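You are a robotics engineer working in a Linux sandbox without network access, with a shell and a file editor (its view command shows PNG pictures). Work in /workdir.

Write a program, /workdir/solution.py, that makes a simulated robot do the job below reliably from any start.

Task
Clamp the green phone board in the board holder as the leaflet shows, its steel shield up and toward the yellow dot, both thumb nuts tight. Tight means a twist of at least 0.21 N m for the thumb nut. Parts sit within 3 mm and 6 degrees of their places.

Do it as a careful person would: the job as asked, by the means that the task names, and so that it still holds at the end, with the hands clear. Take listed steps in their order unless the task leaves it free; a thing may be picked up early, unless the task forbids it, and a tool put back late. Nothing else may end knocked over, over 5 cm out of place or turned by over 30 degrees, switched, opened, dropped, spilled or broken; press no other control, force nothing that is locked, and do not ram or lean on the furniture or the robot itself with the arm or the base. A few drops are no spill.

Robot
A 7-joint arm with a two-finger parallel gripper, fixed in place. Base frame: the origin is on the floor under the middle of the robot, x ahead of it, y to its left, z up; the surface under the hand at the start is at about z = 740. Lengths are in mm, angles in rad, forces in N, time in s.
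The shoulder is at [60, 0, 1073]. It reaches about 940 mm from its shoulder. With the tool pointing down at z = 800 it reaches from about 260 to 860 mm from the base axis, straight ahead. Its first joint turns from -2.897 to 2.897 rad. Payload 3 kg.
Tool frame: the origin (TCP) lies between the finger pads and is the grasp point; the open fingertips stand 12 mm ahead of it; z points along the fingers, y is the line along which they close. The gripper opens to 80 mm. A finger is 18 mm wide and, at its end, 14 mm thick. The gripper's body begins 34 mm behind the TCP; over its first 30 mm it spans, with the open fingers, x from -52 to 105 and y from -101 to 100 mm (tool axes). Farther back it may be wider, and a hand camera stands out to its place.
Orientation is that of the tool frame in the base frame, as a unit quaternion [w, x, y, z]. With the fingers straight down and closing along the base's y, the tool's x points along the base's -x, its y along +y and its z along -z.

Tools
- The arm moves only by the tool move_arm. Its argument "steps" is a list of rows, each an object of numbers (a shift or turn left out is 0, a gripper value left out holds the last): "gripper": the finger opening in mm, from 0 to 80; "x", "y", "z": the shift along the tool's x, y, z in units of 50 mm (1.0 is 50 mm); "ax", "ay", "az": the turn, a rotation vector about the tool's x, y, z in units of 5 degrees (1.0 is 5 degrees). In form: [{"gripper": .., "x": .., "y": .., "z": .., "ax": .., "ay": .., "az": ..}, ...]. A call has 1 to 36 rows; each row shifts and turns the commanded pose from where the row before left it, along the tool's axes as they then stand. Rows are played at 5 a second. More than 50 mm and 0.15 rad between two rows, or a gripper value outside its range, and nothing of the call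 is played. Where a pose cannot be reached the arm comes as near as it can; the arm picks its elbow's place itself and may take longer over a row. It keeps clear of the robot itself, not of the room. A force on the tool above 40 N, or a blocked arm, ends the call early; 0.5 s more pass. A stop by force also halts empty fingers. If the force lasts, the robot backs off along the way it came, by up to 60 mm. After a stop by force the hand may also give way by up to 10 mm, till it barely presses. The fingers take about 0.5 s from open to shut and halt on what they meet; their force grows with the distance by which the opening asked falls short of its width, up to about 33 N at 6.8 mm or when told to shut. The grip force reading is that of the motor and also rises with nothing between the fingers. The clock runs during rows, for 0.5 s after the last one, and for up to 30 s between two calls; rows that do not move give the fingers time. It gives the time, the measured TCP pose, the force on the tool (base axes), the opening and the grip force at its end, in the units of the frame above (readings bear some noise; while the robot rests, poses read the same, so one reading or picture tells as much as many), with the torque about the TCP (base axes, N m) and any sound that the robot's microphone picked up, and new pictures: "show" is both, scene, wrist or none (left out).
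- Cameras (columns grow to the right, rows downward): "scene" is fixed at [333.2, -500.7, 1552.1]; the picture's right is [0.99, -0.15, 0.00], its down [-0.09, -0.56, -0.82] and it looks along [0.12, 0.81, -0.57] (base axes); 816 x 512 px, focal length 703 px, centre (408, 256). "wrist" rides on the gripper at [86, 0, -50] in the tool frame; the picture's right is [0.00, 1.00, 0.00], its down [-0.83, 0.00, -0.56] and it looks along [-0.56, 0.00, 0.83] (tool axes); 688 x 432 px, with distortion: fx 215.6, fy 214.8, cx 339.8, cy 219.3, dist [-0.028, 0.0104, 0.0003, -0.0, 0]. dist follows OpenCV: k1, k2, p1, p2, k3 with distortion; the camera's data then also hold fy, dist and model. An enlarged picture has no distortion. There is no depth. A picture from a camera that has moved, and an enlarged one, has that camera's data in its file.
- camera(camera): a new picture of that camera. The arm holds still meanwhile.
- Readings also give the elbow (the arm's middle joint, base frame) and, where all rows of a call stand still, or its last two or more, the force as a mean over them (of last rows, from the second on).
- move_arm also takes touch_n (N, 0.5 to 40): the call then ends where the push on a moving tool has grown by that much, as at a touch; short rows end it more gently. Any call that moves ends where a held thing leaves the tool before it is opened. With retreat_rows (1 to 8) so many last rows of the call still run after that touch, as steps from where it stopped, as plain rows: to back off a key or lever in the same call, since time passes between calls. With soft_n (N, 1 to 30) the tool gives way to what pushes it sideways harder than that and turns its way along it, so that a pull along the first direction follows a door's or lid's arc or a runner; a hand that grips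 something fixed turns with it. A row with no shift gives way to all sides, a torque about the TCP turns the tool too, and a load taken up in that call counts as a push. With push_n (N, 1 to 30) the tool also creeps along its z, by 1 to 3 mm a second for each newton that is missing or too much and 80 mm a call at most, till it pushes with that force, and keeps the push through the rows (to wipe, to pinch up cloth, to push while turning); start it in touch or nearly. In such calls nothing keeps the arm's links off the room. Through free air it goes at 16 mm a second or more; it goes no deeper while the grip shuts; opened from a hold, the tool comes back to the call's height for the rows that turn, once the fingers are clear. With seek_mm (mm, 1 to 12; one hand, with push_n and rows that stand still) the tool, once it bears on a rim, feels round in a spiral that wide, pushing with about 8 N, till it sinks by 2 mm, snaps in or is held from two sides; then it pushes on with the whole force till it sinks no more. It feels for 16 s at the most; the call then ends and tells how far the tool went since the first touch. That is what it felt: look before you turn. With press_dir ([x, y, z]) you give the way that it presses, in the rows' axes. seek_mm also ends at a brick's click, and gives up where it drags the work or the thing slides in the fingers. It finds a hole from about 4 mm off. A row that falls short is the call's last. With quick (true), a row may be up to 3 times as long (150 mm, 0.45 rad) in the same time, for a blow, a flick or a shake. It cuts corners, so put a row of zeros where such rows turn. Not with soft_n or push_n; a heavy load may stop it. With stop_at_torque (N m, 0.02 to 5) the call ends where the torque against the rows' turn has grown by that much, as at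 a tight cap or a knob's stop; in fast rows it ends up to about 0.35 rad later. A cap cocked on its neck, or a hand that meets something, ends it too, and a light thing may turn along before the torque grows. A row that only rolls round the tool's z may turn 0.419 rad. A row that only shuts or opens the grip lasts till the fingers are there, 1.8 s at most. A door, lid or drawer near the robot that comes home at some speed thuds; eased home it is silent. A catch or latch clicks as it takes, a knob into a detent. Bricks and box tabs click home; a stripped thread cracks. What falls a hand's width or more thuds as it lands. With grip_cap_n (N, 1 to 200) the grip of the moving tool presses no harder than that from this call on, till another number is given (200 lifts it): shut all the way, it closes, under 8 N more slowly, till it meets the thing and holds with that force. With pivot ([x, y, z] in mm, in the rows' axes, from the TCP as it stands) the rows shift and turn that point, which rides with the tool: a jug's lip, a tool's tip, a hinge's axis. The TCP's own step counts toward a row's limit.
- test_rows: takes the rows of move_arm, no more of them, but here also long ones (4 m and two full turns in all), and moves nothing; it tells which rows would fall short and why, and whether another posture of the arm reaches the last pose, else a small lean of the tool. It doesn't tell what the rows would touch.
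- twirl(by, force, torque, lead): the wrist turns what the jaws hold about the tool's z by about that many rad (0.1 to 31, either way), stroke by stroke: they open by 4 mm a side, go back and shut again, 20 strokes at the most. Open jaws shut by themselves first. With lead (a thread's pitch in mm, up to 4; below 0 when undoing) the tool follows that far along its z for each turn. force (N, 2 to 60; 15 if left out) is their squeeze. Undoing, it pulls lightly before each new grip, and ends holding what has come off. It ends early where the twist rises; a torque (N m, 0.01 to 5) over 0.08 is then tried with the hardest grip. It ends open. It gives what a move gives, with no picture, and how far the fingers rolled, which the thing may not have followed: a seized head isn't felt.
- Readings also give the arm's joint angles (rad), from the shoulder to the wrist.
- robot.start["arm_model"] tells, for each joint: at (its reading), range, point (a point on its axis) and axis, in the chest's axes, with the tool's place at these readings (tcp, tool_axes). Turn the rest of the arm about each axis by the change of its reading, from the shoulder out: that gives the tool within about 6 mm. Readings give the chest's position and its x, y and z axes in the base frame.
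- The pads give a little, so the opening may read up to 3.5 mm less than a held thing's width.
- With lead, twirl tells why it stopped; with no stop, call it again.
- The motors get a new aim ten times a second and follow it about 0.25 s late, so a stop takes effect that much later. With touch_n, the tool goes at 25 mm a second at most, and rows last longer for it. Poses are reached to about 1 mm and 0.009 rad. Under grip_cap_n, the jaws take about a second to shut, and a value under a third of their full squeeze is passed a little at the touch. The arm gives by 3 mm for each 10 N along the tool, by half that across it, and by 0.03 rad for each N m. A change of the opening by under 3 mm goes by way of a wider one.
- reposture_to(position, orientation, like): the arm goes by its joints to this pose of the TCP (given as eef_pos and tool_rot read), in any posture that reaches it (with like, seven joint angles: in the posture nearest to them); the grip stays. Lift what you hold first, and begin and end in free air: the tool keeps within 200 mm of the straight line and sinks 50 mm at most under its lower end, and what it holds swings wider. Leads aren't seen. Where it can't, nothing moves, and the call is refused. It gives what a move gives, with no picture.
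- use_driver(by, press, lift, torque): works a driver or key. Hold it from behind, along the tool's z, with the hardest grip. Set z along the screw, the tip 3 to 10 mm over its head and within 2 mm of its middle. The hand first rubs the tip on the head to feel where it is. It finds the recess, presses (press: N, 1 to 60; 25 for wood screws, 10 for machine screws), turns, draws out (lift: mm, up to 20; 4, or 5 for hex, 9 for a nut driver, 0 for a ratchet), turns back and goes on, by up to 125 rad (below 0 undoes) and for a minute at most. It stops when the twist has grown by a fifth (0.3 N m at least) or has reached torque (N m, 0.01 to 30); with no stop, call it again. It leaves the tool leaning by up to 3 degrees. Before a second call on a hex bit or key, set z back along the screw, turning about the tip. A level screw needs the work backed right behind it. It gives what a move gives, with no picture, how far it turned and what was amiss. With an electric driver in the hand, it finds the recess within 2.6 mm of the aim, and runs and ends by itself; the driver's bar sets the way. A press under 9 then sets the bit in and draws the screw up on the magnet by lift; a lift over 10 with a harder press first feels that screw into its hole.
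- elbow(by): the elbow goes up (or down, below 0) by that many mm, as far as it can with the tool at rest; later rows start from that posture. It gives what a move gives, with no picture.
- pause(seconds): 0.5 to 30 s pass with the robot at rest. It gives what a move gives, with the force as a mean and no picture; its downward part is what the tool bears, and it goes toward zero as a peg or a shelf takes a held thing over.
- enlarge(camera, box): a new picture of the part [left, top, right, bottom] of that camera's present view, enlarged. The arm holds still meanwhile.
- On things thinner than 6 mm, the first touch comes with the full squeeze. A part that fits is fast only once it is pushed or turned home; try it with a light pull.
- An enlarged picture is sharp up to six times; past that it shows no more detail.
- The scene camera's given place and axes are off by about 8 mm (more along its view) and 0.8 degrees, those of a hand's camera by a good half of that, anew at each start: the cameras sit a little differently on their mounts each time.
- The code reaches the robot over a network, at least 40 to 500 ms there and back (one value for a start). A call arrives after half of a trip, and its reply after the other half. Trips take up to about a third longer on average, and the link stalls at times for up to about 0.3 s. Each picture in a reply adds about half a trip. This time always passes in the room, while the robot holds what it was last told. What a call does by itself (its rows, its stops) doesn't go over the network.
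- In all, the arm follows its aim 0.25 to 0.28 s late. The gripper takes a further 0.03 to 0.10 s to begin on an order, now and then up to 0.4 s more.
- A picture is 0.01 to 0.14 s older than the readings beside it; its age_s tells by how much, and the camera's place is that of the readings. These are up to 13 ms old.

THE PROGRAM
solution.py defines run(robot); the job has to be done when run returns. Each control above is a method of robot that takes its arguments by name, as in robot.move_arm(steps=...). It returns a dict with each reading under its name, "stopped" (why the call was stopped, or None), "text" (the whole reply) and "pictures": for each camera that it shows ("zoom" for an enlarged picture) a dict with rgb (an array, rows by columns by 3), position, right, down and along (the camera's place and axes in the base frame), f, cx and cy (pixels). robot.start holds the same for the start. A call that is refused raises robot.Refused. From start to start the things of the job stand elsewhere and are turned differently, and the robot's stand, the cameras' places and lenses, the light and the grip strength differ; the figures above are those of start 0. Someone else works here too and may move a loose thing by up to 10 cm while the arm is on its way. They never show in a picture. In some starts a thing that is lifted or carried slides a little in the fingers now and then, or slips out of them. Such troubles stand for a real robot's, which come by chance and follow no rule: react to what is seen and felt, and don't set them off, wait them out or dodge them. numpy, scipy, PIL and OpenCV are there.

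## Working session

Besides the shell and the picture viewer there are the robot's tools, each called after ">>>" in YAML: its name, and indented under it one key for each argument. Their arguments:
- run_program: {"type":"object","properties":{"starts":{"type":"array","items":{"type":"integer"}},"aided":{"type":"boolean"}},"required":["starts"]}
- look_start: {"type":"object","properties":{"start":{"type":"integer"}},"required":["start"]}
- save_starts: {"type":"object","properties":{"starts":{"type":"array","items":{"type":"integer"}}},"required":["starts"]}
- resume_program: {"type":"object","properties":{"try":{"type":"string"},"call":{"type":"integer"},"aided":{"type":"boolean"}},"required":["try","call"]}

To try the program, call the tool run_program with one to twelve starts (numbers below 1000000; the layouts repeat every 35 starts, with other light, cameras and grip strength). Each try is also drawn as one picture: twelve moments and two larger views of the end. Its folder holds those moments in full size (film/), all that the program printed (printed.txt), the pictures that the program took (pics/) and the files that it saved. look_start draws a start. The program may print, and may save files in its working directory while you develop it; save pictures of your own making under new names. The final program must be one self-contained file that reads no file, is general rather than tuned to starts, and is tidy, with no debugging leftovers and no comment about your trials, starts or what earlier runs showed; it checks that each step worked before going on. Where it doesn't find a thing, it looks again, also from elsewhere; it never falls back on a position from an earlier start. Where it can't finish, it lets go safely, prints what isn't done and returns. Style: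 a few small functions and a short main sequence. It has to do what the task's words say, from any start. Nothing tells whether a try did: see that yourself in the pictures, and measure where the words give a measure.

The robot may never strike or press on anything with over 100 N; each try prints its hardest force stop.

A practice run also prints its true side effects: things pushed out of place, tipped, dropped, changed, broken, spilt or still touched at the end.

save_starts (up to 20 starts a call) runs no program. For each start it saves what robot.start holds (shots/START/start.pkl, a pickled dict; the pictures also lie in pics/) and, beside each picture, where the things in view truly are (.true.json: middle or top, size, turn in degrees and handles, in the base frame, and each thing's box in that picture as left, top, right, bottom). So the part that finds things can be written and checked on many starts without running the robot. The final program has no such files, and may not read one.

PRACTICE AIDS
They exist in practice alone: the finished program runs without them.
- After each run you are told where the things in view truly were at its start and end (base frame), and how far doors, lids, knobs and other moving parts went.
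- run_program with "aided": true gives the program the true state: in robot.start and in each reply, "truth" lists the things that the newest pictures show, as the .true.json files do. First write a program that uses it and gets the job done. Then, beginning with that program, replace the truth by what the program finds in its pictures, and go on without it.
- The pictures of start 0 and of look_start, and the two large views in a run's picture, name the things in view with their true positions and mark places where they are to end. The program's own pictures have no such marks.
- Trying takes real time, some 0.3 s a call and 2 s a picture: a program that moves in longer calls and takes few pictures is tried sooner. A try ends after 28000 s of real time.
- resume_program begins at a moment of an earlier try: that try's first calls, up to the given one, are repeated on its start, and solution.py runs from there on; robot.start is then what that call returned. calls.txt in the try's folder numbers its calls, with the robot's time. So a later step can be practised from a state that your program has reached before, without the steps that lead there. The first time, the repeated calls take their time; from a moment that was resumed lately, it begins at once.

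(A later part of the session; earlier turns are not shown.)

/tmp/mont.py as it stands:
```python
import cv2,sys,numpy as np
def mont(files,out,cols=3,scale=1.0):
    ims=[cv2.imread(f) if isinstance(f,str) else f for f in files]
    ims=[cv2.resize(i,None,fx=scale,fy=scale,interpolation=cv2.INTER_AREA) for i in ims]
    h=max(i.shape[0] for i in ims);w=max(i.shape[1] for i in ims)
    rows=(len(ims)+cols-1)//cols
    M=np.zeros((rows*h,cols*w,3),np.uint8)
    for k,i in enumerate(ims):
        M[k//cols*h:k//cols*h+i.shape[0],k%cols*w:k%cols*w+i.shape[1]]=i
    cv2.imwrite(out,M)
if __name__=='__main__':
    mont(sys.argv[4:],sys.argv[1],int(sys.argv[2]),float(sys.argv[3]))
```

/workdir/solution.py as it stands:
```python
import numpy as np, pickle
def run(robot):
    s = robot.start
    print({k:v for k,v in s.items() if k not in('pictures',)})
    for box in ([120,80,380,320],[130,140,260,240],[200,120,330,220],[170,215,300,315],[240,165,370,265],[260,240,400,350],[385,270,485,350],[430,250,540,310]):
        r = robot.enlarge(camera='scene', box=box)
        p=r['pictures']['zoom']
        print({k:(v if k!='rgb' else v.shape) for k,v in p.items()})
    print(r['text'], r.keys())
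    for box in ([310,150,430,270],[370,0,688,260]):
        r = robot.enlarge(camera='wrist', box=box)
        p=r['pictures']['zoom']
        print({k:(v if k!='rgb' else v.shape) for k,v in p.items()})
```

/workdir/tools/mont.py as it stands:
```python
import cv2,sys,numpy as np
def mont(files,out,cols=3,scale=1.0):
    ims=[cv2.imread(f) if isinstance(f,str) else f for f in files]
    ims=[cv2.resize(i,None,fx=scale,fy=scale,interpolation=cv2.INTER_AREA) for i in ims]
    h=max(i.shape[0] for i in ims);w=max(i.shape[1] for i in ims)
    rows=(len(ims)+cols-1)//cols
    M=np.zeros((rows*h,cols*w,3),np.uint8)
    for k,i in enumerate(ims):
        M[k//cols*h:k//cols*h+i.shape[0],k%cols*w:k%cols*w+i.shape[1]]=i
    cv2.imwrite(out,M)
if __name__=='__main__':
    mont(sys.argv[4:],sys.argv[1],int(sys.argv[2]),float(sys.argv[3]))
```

View /workdir/view/a.png

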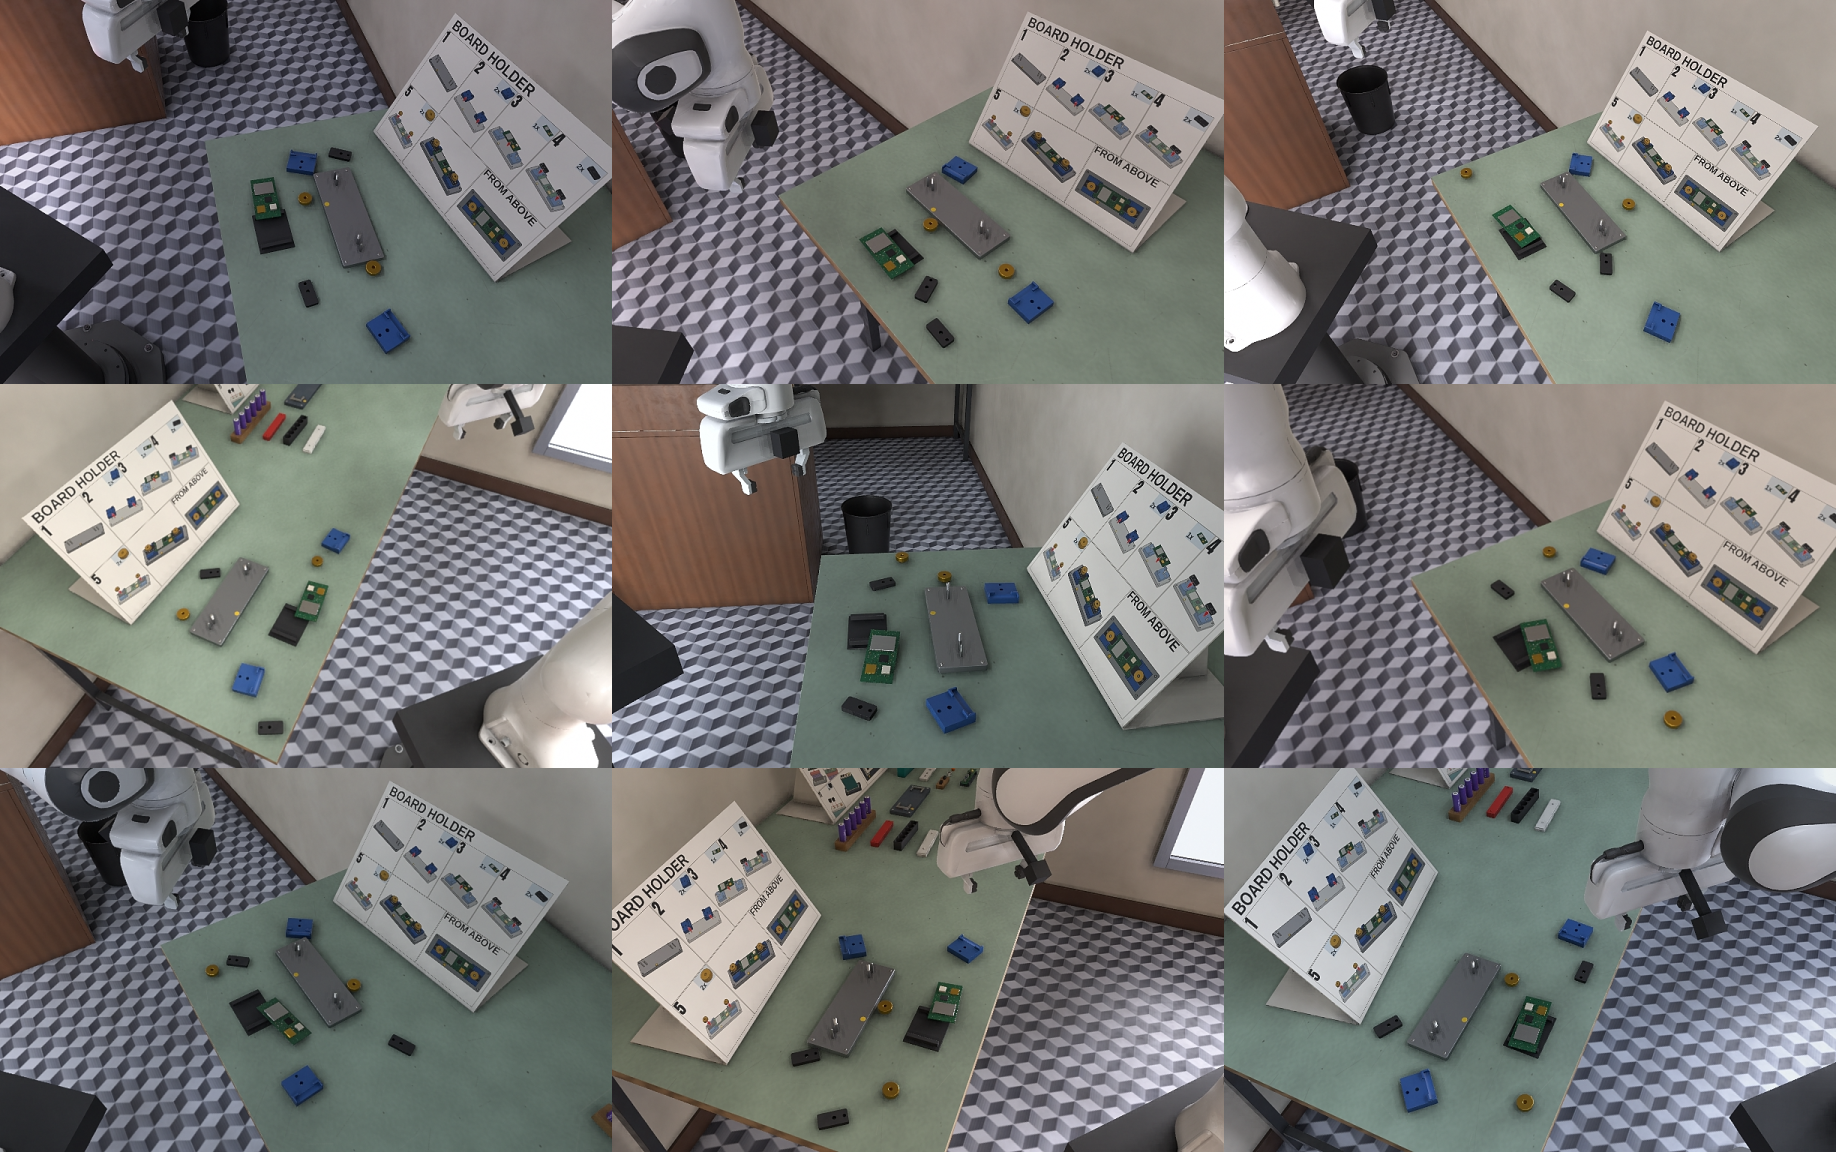

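View /workdir/view/b.png

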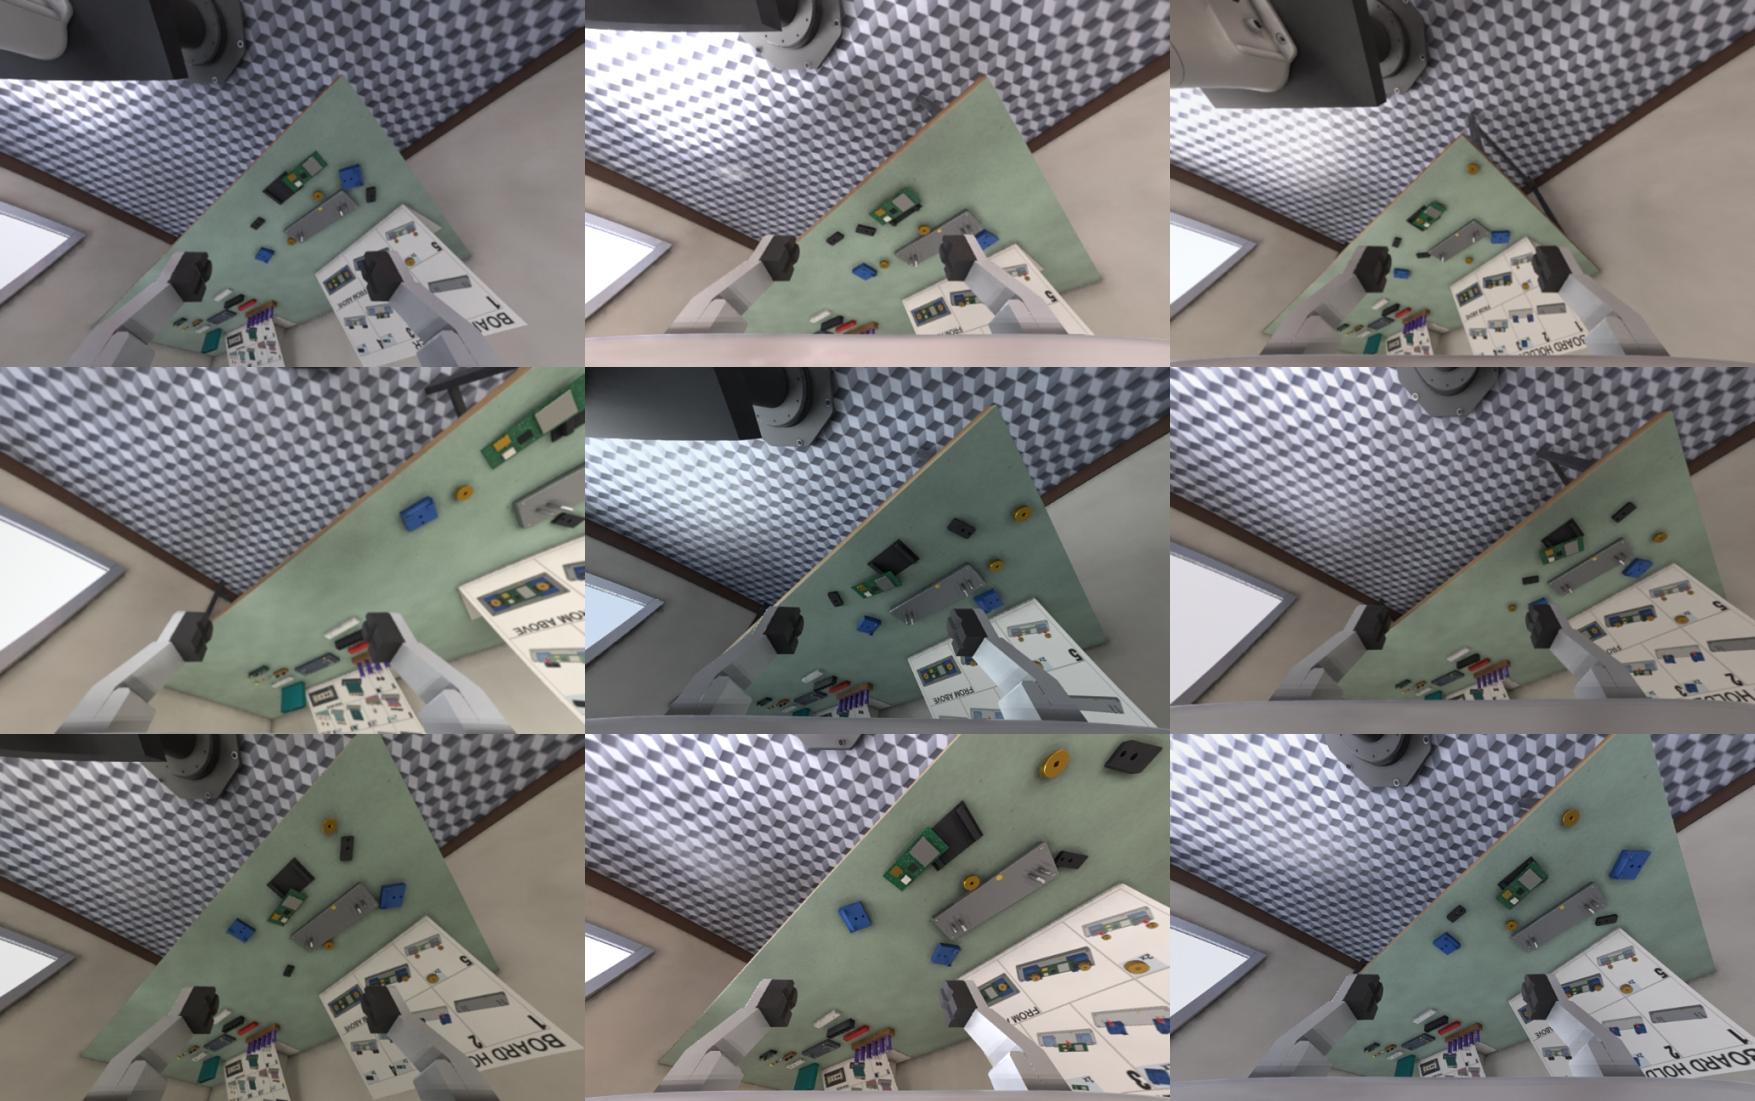

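```bash
cd /workdir; python - <<'EOF'
import pickle,json,numpy as np
np.set_printoptions(precision=3,suppress=True,linewidth=200)
for i in range(20):
    s=pickle.load(open(f'shots/{i}/start.pkl','rb'))
    w=s['pictures']['wrist']
    R=np.diag([-1,1,-1.])
    print(i,R@(w['position']-np.array(s['eef_pos'])),R@w['along'],R@w['right'],w['f'],w['fy'],w['cx'],w['cy'],w['dist'],w['rgb'].shape, s['pictures']['scene'].get('dist'), s['pictures']['scene']['rgb'].shape)
for i in range(20):
    t=json.load(open(f'shots/{i}/pics/000_scene.true.json'))['things']
    print(i,[(x['name'][:5],x['tilt'],x['foot_top_z']) for x in t if x['tilt'] or x['name'][0]=='g'], [x['name'] for x in t if x['name'][:5] not in ('jaw b','clamp','green','thumb')])
print(s.keys())
EOF
python tools/mont.py view/a.png 3 0.75 shots/{10,11,12,13,14,15,16,17,18,19}/pics/000_scene.png
```

```text
0 [ 85.7  -0.6 -51.7] [-0.563 -0.002  0.827] [-0.001  1.     0.002] 215.6 214.8 339.8 219.3 [-0.028  0.01   0.    -0.     0.   ] (432, 688, 3) None (512, 816, 3)
1 [ 85.9   0.4 -51.3] [-0.563  0.     0.827] [0. 1. 0.] 215.6 214.8 339.8 219.3 [-0.028  0.01   0.    -0.     0.   ] (432, 688, 3) None (512, 816, 3)
2 [ 85.7  -0.2 -51.5] [-0.563 -0.     0.826] [0.001 1.    0.001] 215.6 214.8 339.8 219.3 [-0.028  0.01   0.    -0.     0.   ] (432, 688, 3) None (512, 816, 3)
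3 [ 86.4   0.2 -51.6] [-0.561  0.001  0.828] [ 0.     1.    -0.001] 215.6 214.8 339.8 219.3 [-0.028  0.01   0.    -0.     0.   ] (432, 688, 3) None (512, 816, 3)
4 [ 86.2   0.3 -51.8] [-0.562 -0.     0.827] [0.002 1.    0.001] 215.6 214.8 339.8 219.3 [-0.028  0.01   0.    -0.     0.   ] (432, 688, 3) None (512, 816, 3)
5 [ 85.6  -0.1 -51.5] [-0.562  0.     0.827] [-0.  1.  0.] 215.6 214.8 339.8 219.3 [-0.028  0.01   0.    -0.     0.   ] (432, 688, 3) None (512, 816, 3)
6 [ 86.3   0.  -51.4] [-0.563 -0.001  0.827] [0.001 1.    0.001] 215.6 214.8 339.8 219.3 [-0.028  0.01   0.    -0.     0.   ] (432, 688, 3) None (512, 816, 3)
7 [ 86.4  -0.5 -51.7] [-0.563 -0.001  0.827] [-0.001  1.     0.   ] 215.6 214.8 339.8 219.3 [-0.028  0.01   0.    -0.     0.   ] (432, 688, 3) None (512, 816, 3)
8 [ 86.9   0.1 -51.2] [-0.562  0.001  0.827] [ 0.     1.    -0.001] 215.6 214.8 339.8 219.3 [-0.028  0.01   0.    -0.     0.   ] (432, 688, 3) None (512, 816, 3)
9 [ 86.1   0.3 -51.2] [-0.563  0.001  0.827] [ 0.001  1.    -0.001] 215.6 214.8 339.8 219.3 [-0.028  0.01   0.    -0.     0.   ] (432, 688, 3) None (512, 816, 3)
10 [ 86.3   0.1 -51.6] [-0.563  0.001  0.827] [ 0.001  1.    -0.   ] 215.6 214.8 339.8 219.3 [-0.028  0.01   0.    -0.     0.   ] (432, 688, 3) None (512, 816, 3)
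11 [ 85.4   0.4 -51.6] [-0.563  0.001  0.826] [0.001 1.    0.   ] 215.6 214.8 339.8 219.3 [-0.028  0.01   0.    -0.     0.   ] (432, 688, 3) None (512, 816, 3)
12 [ 85.5   0.3 -51.9] [-0.562  0.002  0.827] [0.003 1.    0.   ] 215.6 214.8 339.8 219.3 [-0.028  0.01   0.    -0.     0.   ] (432, 688, 3) None (512, 816, 3)
13 [ 85.7   0.1 -51.2] [-0.561 -0.001  0.828] [-0.001  1.     0.   ] 215.6 214.8 339.8 219.3 [-0.028  0.01   0.    -0.     0.   ] (432, 688, 3) None (512, 816, 3)
14 [ 86.   -0.5 -51.8] [-0.562  0.001  0.827] [-0.001  1.    -0.001] 215.6 214.8 339.8 219.3 [-0.028  0.01   0.    -0.     0.   ] (432, 688, 3) None (512, 816, 3)
15 [ 85.8  -0.2 -51. ] [-0.561  0.001  0.828] [ 0.     1.    -0.001] 215.6 214.8 339.8 219.3 [-0.028  0.01   0.    -0.     0.   ] (432, 688, 3) None (512, 816, 3)
16 [ 85.9   0.3 -51.6] [-0.562 -0.001  0.827] [-0.001  1.     0.001] 215.6 214.8 339.8 219.3 [-0.028  0.01   0.    -0.     0.   ] (432, 688, 3) None (512, 816, 3)
17 [ 87.   -0.6 -50.5] [-0.562  0.     0.827] [0. 1. 0.] 215.6 214.8 339.8 219.3 [-0.028  0.01   0.    -0.     0.   ] (432, 688, 3) None (512, 816, 3)
18 [ 85.8   0.7 -52. ] [-0.562 -0.001  0.827] [-0.001  1.     0.   ] 215.6 214.8 339.8 219.3 [-0.028  0.01   0.    -0.     0.   ] (432, 688, 3) None (512, 816, 3)
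19 [ 85.9   0.4 -51.3] [-0.562 -0.001  0.827] [-0.002  1.     0.   ] 215.6 214.8 339.8 219.3 [-0.028  0.01   0.    -0.     0.   ] (432, 688, 3) None (512, 816, 3)
0 [('green', 0, [752.0, 758.0])] ['board holder leaflet']
1 [('green', 7, [740.0, 760.0])] []
2 [('green', 0, [752.0, 758.0])] []
3 [('green', 0, [752.0, 758.0])] []
4 [('green', 7, [740.0, 761.0])] []
5 [('green', 7, [740.0, 761.0])] []
6 [('green', 0, [752.0, 758.0])] []
7 [('green', 15, [740.0, 764.0])] []
8 [('green', 8, [740.0, 762.0])] []
9 [('green', 0, [752.0, 758.0])] []
10 [('green', 0, [752.0, 758.0])] []
11 [('green', 8, [740.0, 762.0])] []
12 [('green', 0, [752.0, 758.0])] []
13 [('green', 9, [740.0, 763.0])] []
14 [('green', 0, [752.0, 758.0])] []
15 [('green', 9, [740.0, 763.0])] []
16 [('green', 15, [740.0, 770.0])] []
17 [('green', 9, [743.0, 765.0])] []
18 [('green', 22, [740.0, 764.0])] []
19 [('green', 10, [740.0, 767.0])] []
dict_keys(['stopped', 'text', 'time', 'eef_pos', 'tool_rot', 'force', 'ft_torque', 'gripper_width', 'finger_force', 'joint angles', 'elbow', 'chest position', 'chest axes', 'pictures', 'arm_model'])
```

View /workdir/view/a.png

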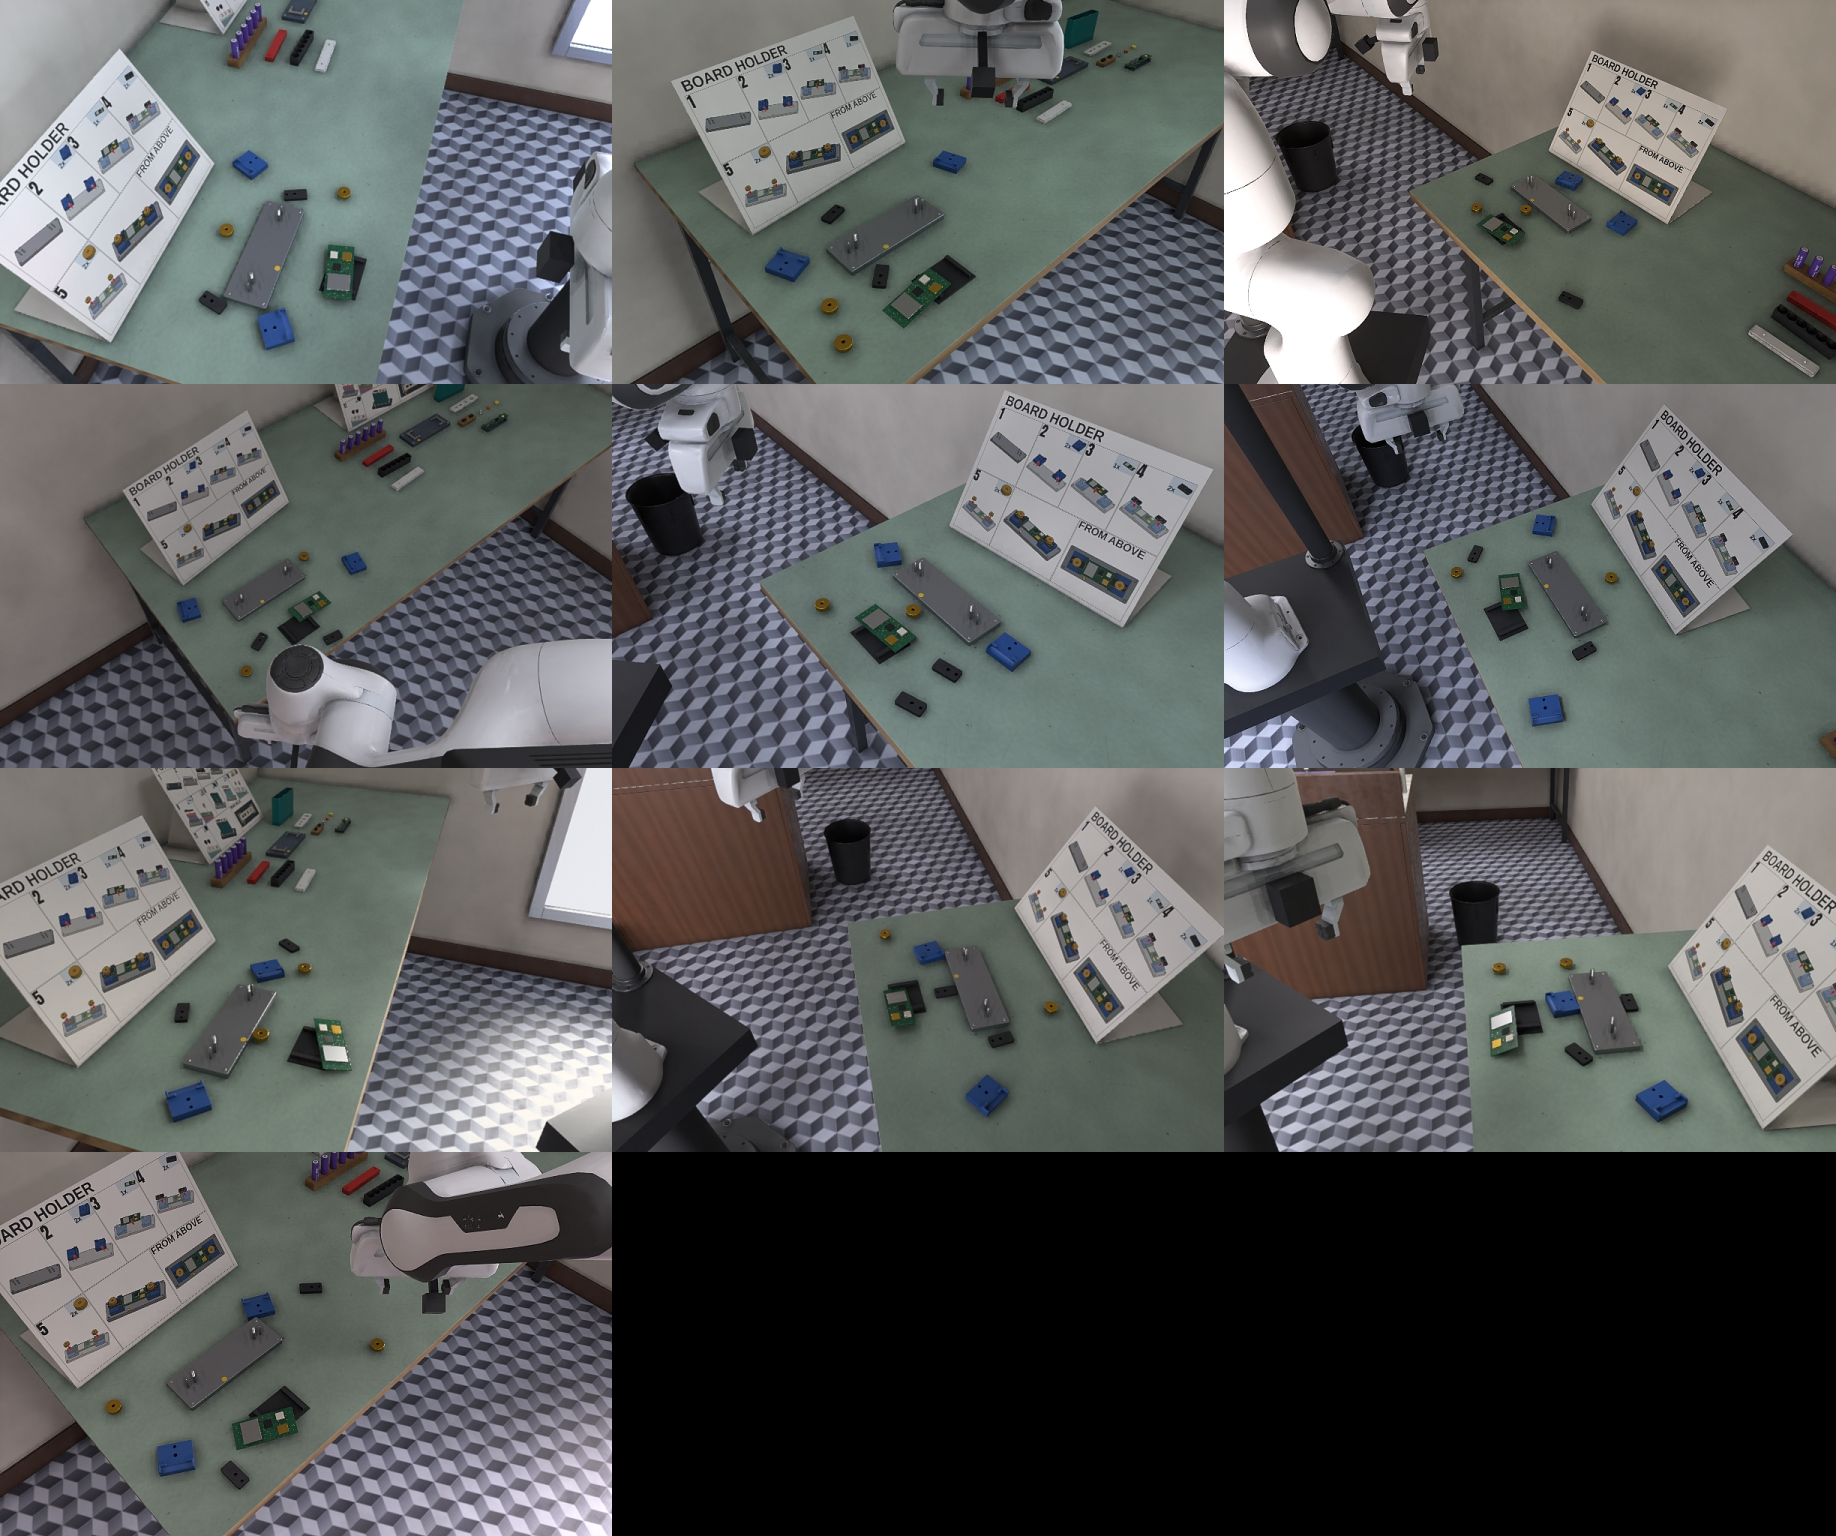

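```bash
cd /workdir; python - <<'EOF'
import json,numpy as np
for i in range(20):
    t=json.load(open(f'shots/{i}/pics/000_scene.true.json'))['things']
    print(i,[(x['name'][:3],int(np.hypot(x['centre'][0]-60,x['centre'][1]))) for x in t])
EOF
cat > tools/mot.py <<'EOF'
import numpy as np, pickle
from scipy.spatial.transform import Rotation as Rot
np.set_printoptions(precision=3,suppress=True,linewidth=200)
def q2R(q): return Rot.from_quat([q[1],q[2],q[3],q[0]]).as_matrix()
def down(yaw,pitch=0,roll=0):
    return Rot.from_euler('z',yaw).as_matrix()@np.diag([-1.,1,-1])@Rot.from_euler('yx',[pitch,roll]).as_matrix()
class Arm:
    def __init__(s,robot):
        s.r=robot; s.last=robot.start; s.p=np.array(s.last['eef_pos']); s.R=q2R(s.last['tool_rot']); s.log=[]
    def go(s,p,R,step=40,**kw):
        p=np.array(p,float)
        rv=Rot.from_matrix(s.R.T@R).as_rotvec()
        n=int(max(1,np.ceil(np.linalg.norm(p-s.p)/step),np.ceil(np.linalg.norm(rv)/0.14)))
        rows=[];Rk=s.R
        g=kw.pop('gripper',None)
        for k in range(n):
            d=Rk.T@(p-s.p)/n/50; a=np.degrees(rv/n)/5
            row=dict(x=d[0],y=d[1],z=d[2],ax=a[0],ay=a[1],az=a[2])
            if g is not None: row['gripper']=g
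            rows.append({k:float(v) for k,v in row.items()})
            Rk=Rk@Rot.from_rotvec(rv/n).as_matrix()
        s.last=s.r.move_arm(steps=rows,**kw)
        s.p,s.R=p,R
        s.report()
        return s.last
    def report(s):
        l=s.last
        print('t',l['time'],'err',np.array(l['eef_pos'])-s.p,Rot.from_matrix(q2R(l['tool_rot'])@s.R.T).as_rotvec()*1000,l['stopped'],l['force'],l['gripper_width'],l['joint angles'])
    def zoom(s,pt,size,tag=''):
        p=np.array(s.last['eef_pos']);R=q2R(s.last['tool_rot'])
        c=R.T@(np.array(pt)-p)-[86,0,-51.5]
        v=np.array([c[1],c@[-.827,0,-.5625],c@[-.5625,0,.827]])
        u=215.6*v[:2]/v[2]+[339.8,219.3]
        h=215.6*size/2/v[2]
        box=[u[0]-h*1.59,u[1]-h,u[0]+h*1.59,u[1]+h]
        box=[int(round(np.clip(b,0,m))) for b,m in zip(box,[688,432,688,432])]
        r=s.r.enlarge(camera='wrist',box=box)
        z=r['pictures']['zoom']
        print('  zoom',tag,box,z['f'],'cam in tool',R.T@(z['position']-p),R.T@z['along'],R.T@z['right'])
        s.log.append(dict(tag=tag,p=p,R=R,cp=s.p.copy(),cR=s.R.copy(),pic=z,joints=s.last['joint angles']))
        return z
    def save(s): pickle.dump(s.log,open('log.pkl','wb'))
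EOF
cat tools/mot.py > solution.py; cat >> solution.py <<'EOF'
def run(robot):
    a=Arm(robot)
    B=np.array([400,535,752.])
    def view(pt,yaw,h,back,size,tag,pitch=0):
        R=down(np.radians(yaw),np.radians(pitch))
        cam=np.array(pt)+[0,0,h]-back*np.array([np.cos(np.radians(yaw)),np.sin(np.radians(yaw)),0])
        a.go(cam-R@[86,0,-51.5],R)
        a.last=robot.pause(seconds=0.5); a.report()
        a.zoom(pt,size,tag)
    a.go([380,480,1000],down(0))
    print(a.last['text'])
    view(B,43,190,60,260,'base')
    view(B,133,190,60,170,'base')
    view(B,88,190,60,230,'base')
    view(B,0,190,60,230,'base')
    view(B,180,190,60,230,'base')
    view(B,223,190,60,260,'base')
    view(B,133,150,120,150,'base')
    view(B,133,200,0,170,'base',pitch=20)
    r=robot.camera(camera='wrist'); print(r['text'])
    for yaw in (170,80):
        view([255,528,754],yaw,130,30,80,'block')
        view([255,528,754],yaw,120,110,70,'block')
    view([505,425,753],141,130,10,90,'board')
    view([505,425,753],141,110,110,80,'board')
    view([505,425,753],51,110,110,90,'board')
    view([479,518,750],133,120,10,40,'nut')
    view([479,518,750],133,110,140,40,'nut')
    view([359,294,748],175,120,10,50,'bar')
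    view([359,294,748],175,100,110,50,'bar')
    view([359,294,748],85,100,110,50,'bar')
    robot.camera(camera='scene')
    print(robot.test_rows(steps=[dict(x=-10.,y=0.,z=0.),dict(az=30.)]))
    a.save()
EOF
```

```text
0 [('jaw', 562), ('cla', 419), ('jaw', 754), ('cla', 819), ('gre', 615), ('thu', 666), ('thu', 727), ('boa', 731)]
1 [('jaw', 671), ('cla', 756), ('jaw', 725), ('cla', 590), ('gre', 561), ('thu', 714), ('thu', 633)]
2 [('jaw', 836), ('cla', 601), ('jaw', 751), ('cla', 588), ('gre', 580), ('thu', 687), ('thu', 744)]
3 [('jaw', 728), ('cla', 563), ('jaw', 743), ('cla', 661), ('gre', 504), ('thu', 762), ('thu', 489)]
4 [('jaw', 537), ('cla', 483), ('jaw', 563), ('cla', 731), ('gre', 484), ('thu', 725), ('thu', 544)]
5 [('jaw', 822), ('cla', 622), ('jaw', 674), ('cla', 542), ('gre', 570), ('thu', 741), ('thu', 700)]
6 [('jaw', 794), ('cla', 588), ('jaw', 787), ('cla', 660), ('gre', 587), ('thu', 725), ('thu', 762)]
7 [('jaw', 778), ('cla', 619), ('jaw', 559), ('cla', 766), ('gre', 590), ('thu', 564), ('thu', 756)]
8 [('jaw', 748), ('cla', 602), ('jaw', 565), ('cla', 681), ('gre', 500), ('thu', 592), ('thu', 519)]
9 [('jaw', 772), ('cla', 859), ('jaw', 623), ('cla', 558), ('gre', 606), ('thu', 673), ('thu', 594)]
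10 [('jaw', 753), ('cla', 848), ('jaw', 795), ('cla', 688), ('gre', 616), ('thu', 818), ('thu', 589)]
11 [('jaw', 720), ('cla', 760), ('jaw', 770), ('cla', 576), ('gre', 497), ('thu', 599), ('thu', 539)]
12 [('jaw', 781), ('cla', 689), ('jaw', 732), ('cla', 481), ('gre', 520), ('thu', 566), ('thu', 615)]
13 [('jaw', 849), ('cla', 642), ('jaw', 691), ('cla', 518), ('gre', 626), ('thu', 616), ('thu', 772)]
14 [('jaw', 690), ('cla', 638), ('jaw', 750), ('cla', 563), ('gre', 573), ('thu', 508), ('thu', 637)]
15 [('jaw', 695), ('cla', 503), ('jaw', 593), ('cla', 667), ('gre', 536), ('thu', 438), ('thu', 768)]
16 [('jaw', 773), ('cla', 854), ('jaw', 763), ('cla', 780), ('gre', 568), ('thu', 694), ('thu', 700)]
17 [('jaw', 657), ('cla', 711), ('jaw', 664), ('cla', 639), ('gre', 531), ('thu', 606), ('thu', 832)]
18 [('jaw', 632), ('cla', 758), ('jaw', 755), ('cla', 634), ('gre', 509), ('thu', 691), ('thu', 558)]
19 [('jaw', 643), ('cla', 540), ('jaw', 762), ('cla', 749), ('gre', 544), ('thu', 798), ('thu', 553)]
```

>>> run_program:
  starts: [0]

```text
start 0: the program ran to its end; ended at 84 s after 64 calls; force stops 0; side effects: none; picture: runs/003_start0/film.png
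truly, at the start (base frame, mm): jaw block middle [255.0, 528.0, 749.0], turned -10.0 degrees; clamp bar middle [359.0, 294.0, 744.0], turned 85.0 degrees; jaw block middle [586.0, 541.0, 749.0], turned 48.0 degrees; clamp bar middle [689.0, 526.0, 744.0], turned -6.0 degrees; green phone board middle [505.0, 425.0, 755.0], turned 51.0 degrees; thumb nut middle [479.0, 518.0, 747.0], turned 121.0 degrees; thumb nut middle [403.0, 641.0, 747.0], turned -17.0 degrees; board holder leaflet middle [209.0, 716.0, 873.0], turned 43.0 degrees
truly, at the end (base frame, mm): jaw block middle [255.0, 528.0, 749.0], turned -10.0 degrees; clamp bar middle [359.0, 294.0, 744.0], turned 85.0 degrees; jaw block middle [586.0, 541.0, 749.0], turned 48.0 degrees; clamp bar middle [689.0, 526.0, 744.0], turned -6.0 degrees; green phone board middle [505.0, 425.0, 755.0], turned 51.0 degrees; thumb nut middle [479.0, 518.0, 747.0], turned 121.0 degrees
552 -0.3  ] [2.749 3.527 3.191] None [-0.4, 0.8, 0.2] 80.2 [0.915, 0.545, -0.154, 2.051, 0.159, 0.559, -0.246]
  zoom board [238, 196, 440, 324] 719.5 cam in tool [ 86.366  -0.585 -51.497] [-0.561 -0.002  0.828] [0.    1.    0.002]
t 66.8 err [0.632 0.217 0.4  ] [-0.798 -1.835  5.793] None [0.2, 0.1, 0.4] 80.2 [0.876, 0.74, 0.141, 1.663, -0.143, 0.749, -1.239]
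t 68.0 err [0.532 0.217 0.2  ] [-0.798 -1.835  5.793] None [0.9, 0.5, 0.8] 80.2 [0.876, 0.74, 0.141, 1.663, -0.143, 0.749, -1.239]
  zoom nut [277, 57, 407, 139] 1105.3 cam in tool [ 86.815  -0.303 -51.64 ] [-0.561 -0.     0.828] [-0.002  1.    -0.001]
t 70.5 err [ 0.072  1.393 -1.8  ] [-0.798 -1.835  5.793] None [-0.4, 0.2, 0.1] 80.2 [0.688, 0.712, 0.133, 1.752, -0.141, 0.686, -1.428]
t 71.7 err [ 0.072  1.293 -1.8  ] [-0.798 -1.835  5.793] None [-0.7, -0.1, 0.2] 80.2 [0.688, 0.712, 0.133, 1.752, -0.141, 0.686, -1.428]
  zoom nut [300, 263, 382, 315] 1772.0 cam in tool [ 86.549   0.271 -51.541] [-0.56   0.     0.828] [-0.001  1.    -0.001]
t 74.2 err [ 0.511 -1.824 -0.2  ] [ 1.737 -6.082  5.23 ] None [0.9, 0.5, -0.4] 80.2 [0.531, 0.12, 0.353, 2.798, -0.194, 0.23, -1.991]
t 75.4 err [ 0.611 -1.024 -0.5  ] [-2.086 -1.911  3.232] None [0.2, 0.3, 0.1] 80.2 [0.529, 0.122, 0.354, 2.794, -0.188, 0.237, -1.991]
  zoom bar [256, 48, 420, 151] 880.5 cam in tool [ 86.459   0.653 -51.519] [-0.562  0.001  0.827] [-0.001  1.    -0.002]
t 76.9 err [ 1.791  0.292 -0.3  ] [-1.911  2.086  3.232] None [0.4, 0.9, 0.6] 80.2 [0.421, 0.302, 0.258, 2.58, -0.279, 0.281, -2.121]
t 78.1 err [1.391 0.392 0.   ] [-2.086 -1.911  3.232] None [-0.5, 0.8, 0.2] 80.2 [0.426, 0.3, 0.255, 2.583, -0.283, 0.278, -2.115]
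  zoom bar [281, 236, 399, 310] 1247.5 cam in tool [ 86.733   0.329 -51.919] [-0.562  0.001  0.827] [-0.001  1.    -0.002]
t 82.2 err [ 0.592 -0.391  0.1  ] [-2.702  2.949  0.979] None [0.3, 0.6, 0.4] 80.2 [0.787, 0.23, -0.04, 2.698, 0.04, 0.216, -0.778]
t 83.4 err [ 0.592 -0.391  0.1  ] [-2.702  2.949  0.979] None [-0.1, 0.4, -1.0] 80.2 [0.787, 0.23, -0.04, 2.698, 0.04, 0.218, -0.778]
  zoom bar [281, 234, 400, 309] 1231.2 cam in tool [ 86.627  -0.414 -51.846] [-0.56  -0.001  0.828] [0.    1.    0.001]
{'stopped': None, 'text': 'would fall short: row 1, 2 (row 1: the arm is stretched; short by 38.0 mm and 0.0 rad; no clear posture reaches the last pose from here)', 'would fall short': 'row 1, 2 (row 1: the arm is stretched; short by 38.0 mm and 0.0 rad; no clear posture reaches the last pose from here)', 'pictures': {}}
```

```bash
cd /workdir; cut -c1-200 runs/003_start0/printed.txt | head -70; ls runs/003_start0 runs/003_start0/pics | head -70; P=runs/003_start0/pics; python tools/mont.py view/a.png 2 1 $P/00[1-8]_zoom.png
```

```text
t 2.6 err [-1.6  0.7  0.6] [0. 0. 0.] None [-0.2, 0.2, 0.6] 80.2 [1.121, 0.162, -0.138, 2.054, 0.028, 0.929, 0.967]
time: 2.6
eef_pos: [378.4, 480.7, 1000.6]
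tool_rot: [0.0, 0.0, 1.0, 0.0]
force: [-0.2, 0.2, 0.6]
ft_torque: [0.0, -0.02, -0.01]
gripper_width: 80.2
finger_force: 0.0
joint angles: [1.121, 0.162, -0.138, 2.054, 0.028, 0.929, 0.967]
elbow: [129.4, 111.8, 1370.0]
joints allow a turn about the tool's z of: [1.047, -4.538]
chest position: [-0.0, -0.1, 1073.0]
chest axes: [[1.0, 0.0, 0.0], [0.0, 1.0, 0.0], [0.0, 0.0, 1.0]]
t 4.5 err [-0.715  0.568  1.5  ] [-2.595  1.128 -0.627] None [-0.1, 0.2, 0.9] 80.2 [1.045, 0.545, -0.054, 1.777, 0.038, 0.824, 0.223]
t 5.7 err [-0.915  0.268  1.1  ] [ 1.861  0.733 -3.22 ] None [0.2, -0.3, -0.1] 80.2 [1.044, 0.545, -0.054, 1.778, 0.04, 0.819, 0.223]
  zoom base [106, 9, 571, 301] 312.9 cam in tool [ 86.332  -0.722 -51.664] [-0.56  -0.002  0.829] [-0.     1.     0.002]
t 9.8 err [-0.868 -0.115 -0.7  ] [-2.63  -1.036 -2.341] None [0.3, -0.2, -1.1] 80.2 [0.843, 0.51, 0.218, 1.857, -0.15, 0.792, -1.178]
t 10.9 err [-0.868 -0.015 -0.6  ] [-2.63  -1.036 -2.341] None [0.7, -0.7, -0.1] 80.2 [0.843, 0.51, 0.218, 1.859, -0.15, 0.792, -1.178]
  zoom base [186, 58, 492, 251] 473.4 cam in tool [ 86.815   0.007 -51.472] [-0.561  0.002  0.828] [ 0.     1.    -0.003]
t 13.1 err [ 0.193 -0.184  0.4  ] [ 0.     0.    -1.864] None [-0.5, 0.3, -0.2] 80.2 [0.944, 0.541, 0.089, 1.789, -0.065, 0.813, -0.469]
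t 14.3 err [ 0.193 -0.084  0.3  ] [-1.439 -1.389 -1.864] None [0.2, 0.4, 0.0] 80.2 [0.944, 0.541, 0.089, 1.789, -0.065, 0.813, -0.469]
  zoom base [134, 25, 546, 284] 352.8 cam in tool [ 86.623  -0.256 -51.38 ] [-0.561 -0.     0.828] [-0.001  1.     0.   ]
t 17.4 err [ 0.8  0.  -0.7] [ 2.  4. -2.] None [-0.1, -0.3, 0.3] 80.2 [1.15, 0.529, -0.197, 1.824, 0.143, 0.803, 0.88]
t 18.6 err [ 0.7  0.1 -0.7] [2. 4. 4.] None [0.2, -0.1, -0.3] 80.2 [1.15, 0.529, -0.197, 1.824, 0.143, 0.805, 0.876]
  zoom base [132, 24, 547, 285] 350.2 cam in tool [ 86.011  -0.753 -51.558] [-0.563 -0.003  0.827] [-0.001  1.     0.003]
t 24.2 err [0.5 0.  0.6] [-2. -2.  4.] None [0.5, 0.0, -1.0] 80.2 [0.688, 0.476, 0.372, 1.941, -0.246, 0.77, -1.944]
t 25.3 err [0.5 0.1 0.7] [-2.  0. -2.] None [0.3, 0.4, -0.1] 80.2 [0.689, 0.476, 0.372, 1.939, -0.244, 0.77, -1.941]
  zoom base [134, 26, 545, 284] 354.2 cam in tool [ 86.501   0.33  -51.499] [-0.561  0.002  0.828] [ 0.     1.    -0.002]
t 27.5 err [-0.185 -0.568 -0.4  ] [ 2.595 -1.128  5.691] None [-1.0, -0.9, 0.2] 80.2 [0.546, 0.468, 0.49, 1.991, -0.312, 0.756, -2.677]
t 28.6 err [-0.285 -0.368 -0.3  ] [1.861 0.733 1.234] None [-0.3, 0.6, -1.6] 80.2 [0.546, 0.468, 0.489, 1.99, -0.312, 0.756, -2.672]
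  zoom base [106, 7, 574, 301] 310.6 cam in tool [ 85.951   0.547 -52.038] [-0.563  0.002  0.826] [-0.001  1.    -0.003]
t 32.0 err [ 1.212 -0.334  0.9  ] [-0.798 -1.835  1.326] None [0.1, -0.9, -0.1] 80.2 [0.791, 0.539, 0.166, 1.923, -0.138, 0.688, -1.283]
t 33.2 err [ 0.712 -0.034  0.5  ] [-0.798 -1.835  1.326] None [0.0, 0.6, -0.5] 80.2 [0.791, 0.541, 0.168, 1.922, -0.138, 0.688, -1.281]
  zoom base [207, 152, 474, 320] 546.7 cam in tool [ 86.837   0.016 -51.641] [-0.561  0.     0.828] [-0.     1.    -0.001]
t 35.5 err [0.302 0.179 3.208] [3.122 1.648 2.156] None [-0.1, 0.9, -0.3] 80.2 [1.121, 0.627, 0.061, 1.662, -0.41, 1.038, -0.908]
t 36.7 err [0.202 0.179 3.108] [3.122 1.648 2.156] None [0.0, -0.4, -0.5] 80.2 [1.121, 0.627, 0.061, 1.662, -0.41, 1.038, -0.908]
  zoom base [192, 71, 489, 257] 490.4 cam in tool [ 87.193  -0.347 -51.716] [-0.561  0.001  0.828] [-0.001  1.    -0.002]
taken
t 39.8 err [-0.551  0.776  2.2  ] [2.167 1.818 0.276] None [0.3, -0.4, -0.3] 80.2 [0.932, 0.44, 0.368, 2.19, -0.291, 0.553, -1.449]
t 41.0 err [-0.451  0.776  2.3  ] [2.167 1.818 0.276] None [0.7, 0.0, -0.3] 80.2 [0.932, 0.44, 0.368, 2.19, -0.291, 0.555, -1.449]
  zoom block [232, 65, 450, 202] 666.2 cam in tool [ 86.566   0.283 -51.988] [-0.562  0.001  0.827] [-0.001  1.    -0.002]
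t 42.6 err [-0.535  0.768  1.2  ] [2.342 3.812 2.269] None [-0.4, -0.5, 0.6] 80.2 [0.843, 0.485, 0.319, 2.143, -0.276, 0.55, -1.604]
t 43.8 err [-0.835  0.668  1.2  ] [2.167 1.818 0.276] None [-0.7, -0.1, 0.3] 80.2 [0.845, 0.485, 0.318, 2.145, -0.278, 0.55, -1.6]
  zoom block [266, 202, 415, 295] 989.0 cam in tool [ 86.584   0.382 -51.789] [-0.562  0.001  0.827] [-0.001  1.    -0.002]
t 47.1 err [ 0.576 -0.449  0.   ] [ 1.285 -1.532 -2.435] None [0.5, 0.2, 0.0] 80.2 [1.206, 0.548, 0.028, 1.958, -0.026, 0.635, -0.145]
t 48.3 err [ 0.276 -0.549 -0.1  ] [ 1.286 -1.533  1.669] None [-0.2, 0.3, 0.2] 80.2 [1.204, 0.548, 0.028, 1.958, -0.026, 0.634, -0.148]
  zoom block [231, 67, 451, 206] 657.3 cam in tool [ 86.657  -0.391 -52.032] [-0.561 -0.001  0.828] [0.    1.    0.001]
t 49.9 err [-0.532 -2.065  1.1  ] [ 5.389 -3.311  3.2  ] None [0.3, 1.0, -0.1] 80.2 [1.171, 0.396, 0.035, 2.267, -0.033, 0.473, -0.168]
t 51.0 err [-0.532 -1.865  0.6  ] [ 1.286 -1.532  3.2  ] None [0.5, 0.3, -0.4] 80.2 [1.171, 0.398, 0.035, 2.264, -0.033, 0.48, -0.168]
  zoom block [266, 206, 413, 298] 1002.3 cam in tool [ 86.641  -0.356 -51.632] [-0.56  -0.001  0.828] [-0.001  1.     0.001]
t 54.3 err [ 0.063 -0.928 -0.4  ] [-3.104  3.221  3.647] None [0.0, -0.6, 0.4] 80.2 [0.707, 0.545, 0.182, 1.983, -0.159, 0.632, -1.475]
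t 55.5 err [ 0.063 -1.028 -0.2  ] [-3.104  3.221  3.647] None [-0.3, 0.0, 0.0] 80.2 [0.705, 0.543, 0.182, 1.984, -0.159, 0.632, -1.475]
  zoom board [202, 12, 474, 183] 531.0 cam in tool [ 86.757   0.14  -51.648] [-0.561  0.     0.828] [-0.001  1.    -0.001]
t 57.0 err [-0.852 -1.896  1.2  ] [-0.55   4.439  3.647] None [0.2, 0.1, -0.5] 80.2 [0.583, 0.597, 0.141, 1.948, -0.134, 0.611, -1.655]
t 58.4 err [-0.952 -1.896  0.9  ] [-3.104  3.221  3.647] None [-1.6, 0.5, -0.2] 80.2 [0.585, 0.597, 0.14, 1.948, -0.138, 0.609, -1.651]
  zoom board [247, 204, 426, 316] 820.9 cam in tool [ 86.71   -0.078 -51.749] [-0.561  0.     0.828] [-0.001  1.    -0.001]
t 61.7 err [ 0.704  0.052 -0.3  ] [ 0.944  2.666 -1.279] None [0.7, -1.8, 0.1] 80.2 [0.916, 0.545, -0.155, 2.051, 0.159, 0.557, -0.241]
t 62.9 err [ 0.304  0.552 -0.3  ] [2.749 3.527 3.191] None [-0.4, 0.8, 0.2] 80.2 [0.915, 0.545, -0.154, 2.051, 0.159, 0.559, -0.246]
  zoom board [238, 196, 440, 324] 719.5 cam in tool [ 86.366  -0.585 -51.497] [-0.561 -0.002  0.828] [0.    1.    0.002]
t 66.8 err [0.632 0.217 0.4  ] [-0.798 -1.835  5.793] None [0.2, 0.1, 0.4] 80.2 [0.876, 0.74, 0.141, 1.663, -0.143, 0.749, -1.239]
t 68.0 err [0.532 0.217 0.2  ] [-0.798 -1.835  5.793] None [0.9, 0.5, 0.8] 80.2 [0.876, 0.74, 0.141, 1.663, -0.143, 0.749, -1.239]
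  zoom nut [277, 57, 407, 139] 1105.3 cam in tool [ 86.815  -0.303 -51.64 ] [-0.561 -0.     0.828] [-0.002  1.    -0.001]
t 70.5 err [ 0.072  1.393 -1.8  ] [-0.798 -1.835  5.793] None [-0.4, 0.2, 0.1] 80.2 [0.688, 0.712, 0.133, 1.752, -0.141, 0.686, -1.428]
t 71.7 err [ 0.072  1.293 -1.8  ] [-0.798 -1.835  5.793] None [-0.7, -0.1, 0.2] 80.2 [0.688, 0.712, 0.133, 1.752, -0.141, 0.686, -1.428]
  zoom nut [300, 263, 382, 315] 1772.0 cam in tool [ 86.549   0.271 -51.541] [-0.56   0.     0.828] [-0.001  1.    -0.001]
t 74.2 err [ 0.511 -1.824 -0.2  ] [ 1.737 -6.082  5.23 ] None [0.9, 0.5, -0.4] 80.2 [0.531, 0.12, 0.353, 2.798, -0.194, 0.23, -1.991]
t 75.4 err [ 0.611 -1.024 -0.5  ] [-2.086 -1.911  3.232] None [0.2, 0.3, 0.1] 80.2 [0.529, 0.122, 0.354, 2.794, -0.188, 0.237, -1.991]
  zoom bar [256, 48, 420, 151] 880.5 cam in tool [ 86.459   0.653 -51.519] [-0.562  0.001  0.827] [-0.001  1.    -0.002]
t 76.9 err [ 1.791  0.292 -0.3  ] [-1.911  2.086  3.232] None [0.4, 0.9, 0.6] 80.2 [0.421, 0.302, 0.258, 2.58, -0.279, 0.281, -2.121]
t 78.1 err [1.391 0.392 0.   ] [-2.086 -1.911  3.232] None [-0.5, 0.8, 0.2] 80.2 [0.426, 0.3, 0.255, 2.583, -0.283, 0.278, -2.115]
runs/003_start0:
calls.txt
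film
film.png
log.pkl
pics
printed.txt
solution.py

runs/003_start0/pics:
000_scene.json
000_scene.png
000_wrist.json
000_wrist.png
005_zoom.json
005_zoom.png
009_zoom.json
009_zoom.png
012_zoom.json
012_zoom.png
016_zoom.json
016_zoom.png
020_zoom.json
020_zoom.png
023_zoom.json
023_zoom.png
027_zoom.json
027_zoom.png
030_zoom.json
030_zoom.png
031_wrist.json
031_wrist.png
035_zoom.json
035_zoom.png
039_zoom.json
039_zoom.png
043_zoom.json
043_zoom.png
046_zoom.json
046_zoom.png
050_zoom.json
050_zoom.png
053_zoom.json
053_zoom.png
057_zoom.json
057_zoom.png
061_zoom.json
061_zoom.png
064_zoom.json
064_zoom.png
068_zoom.json
068_zoom.png
072_zoom.json
072_zoom.png
076_zoom.json
076_zoom.png
077_scene.json
077_scene.png
```

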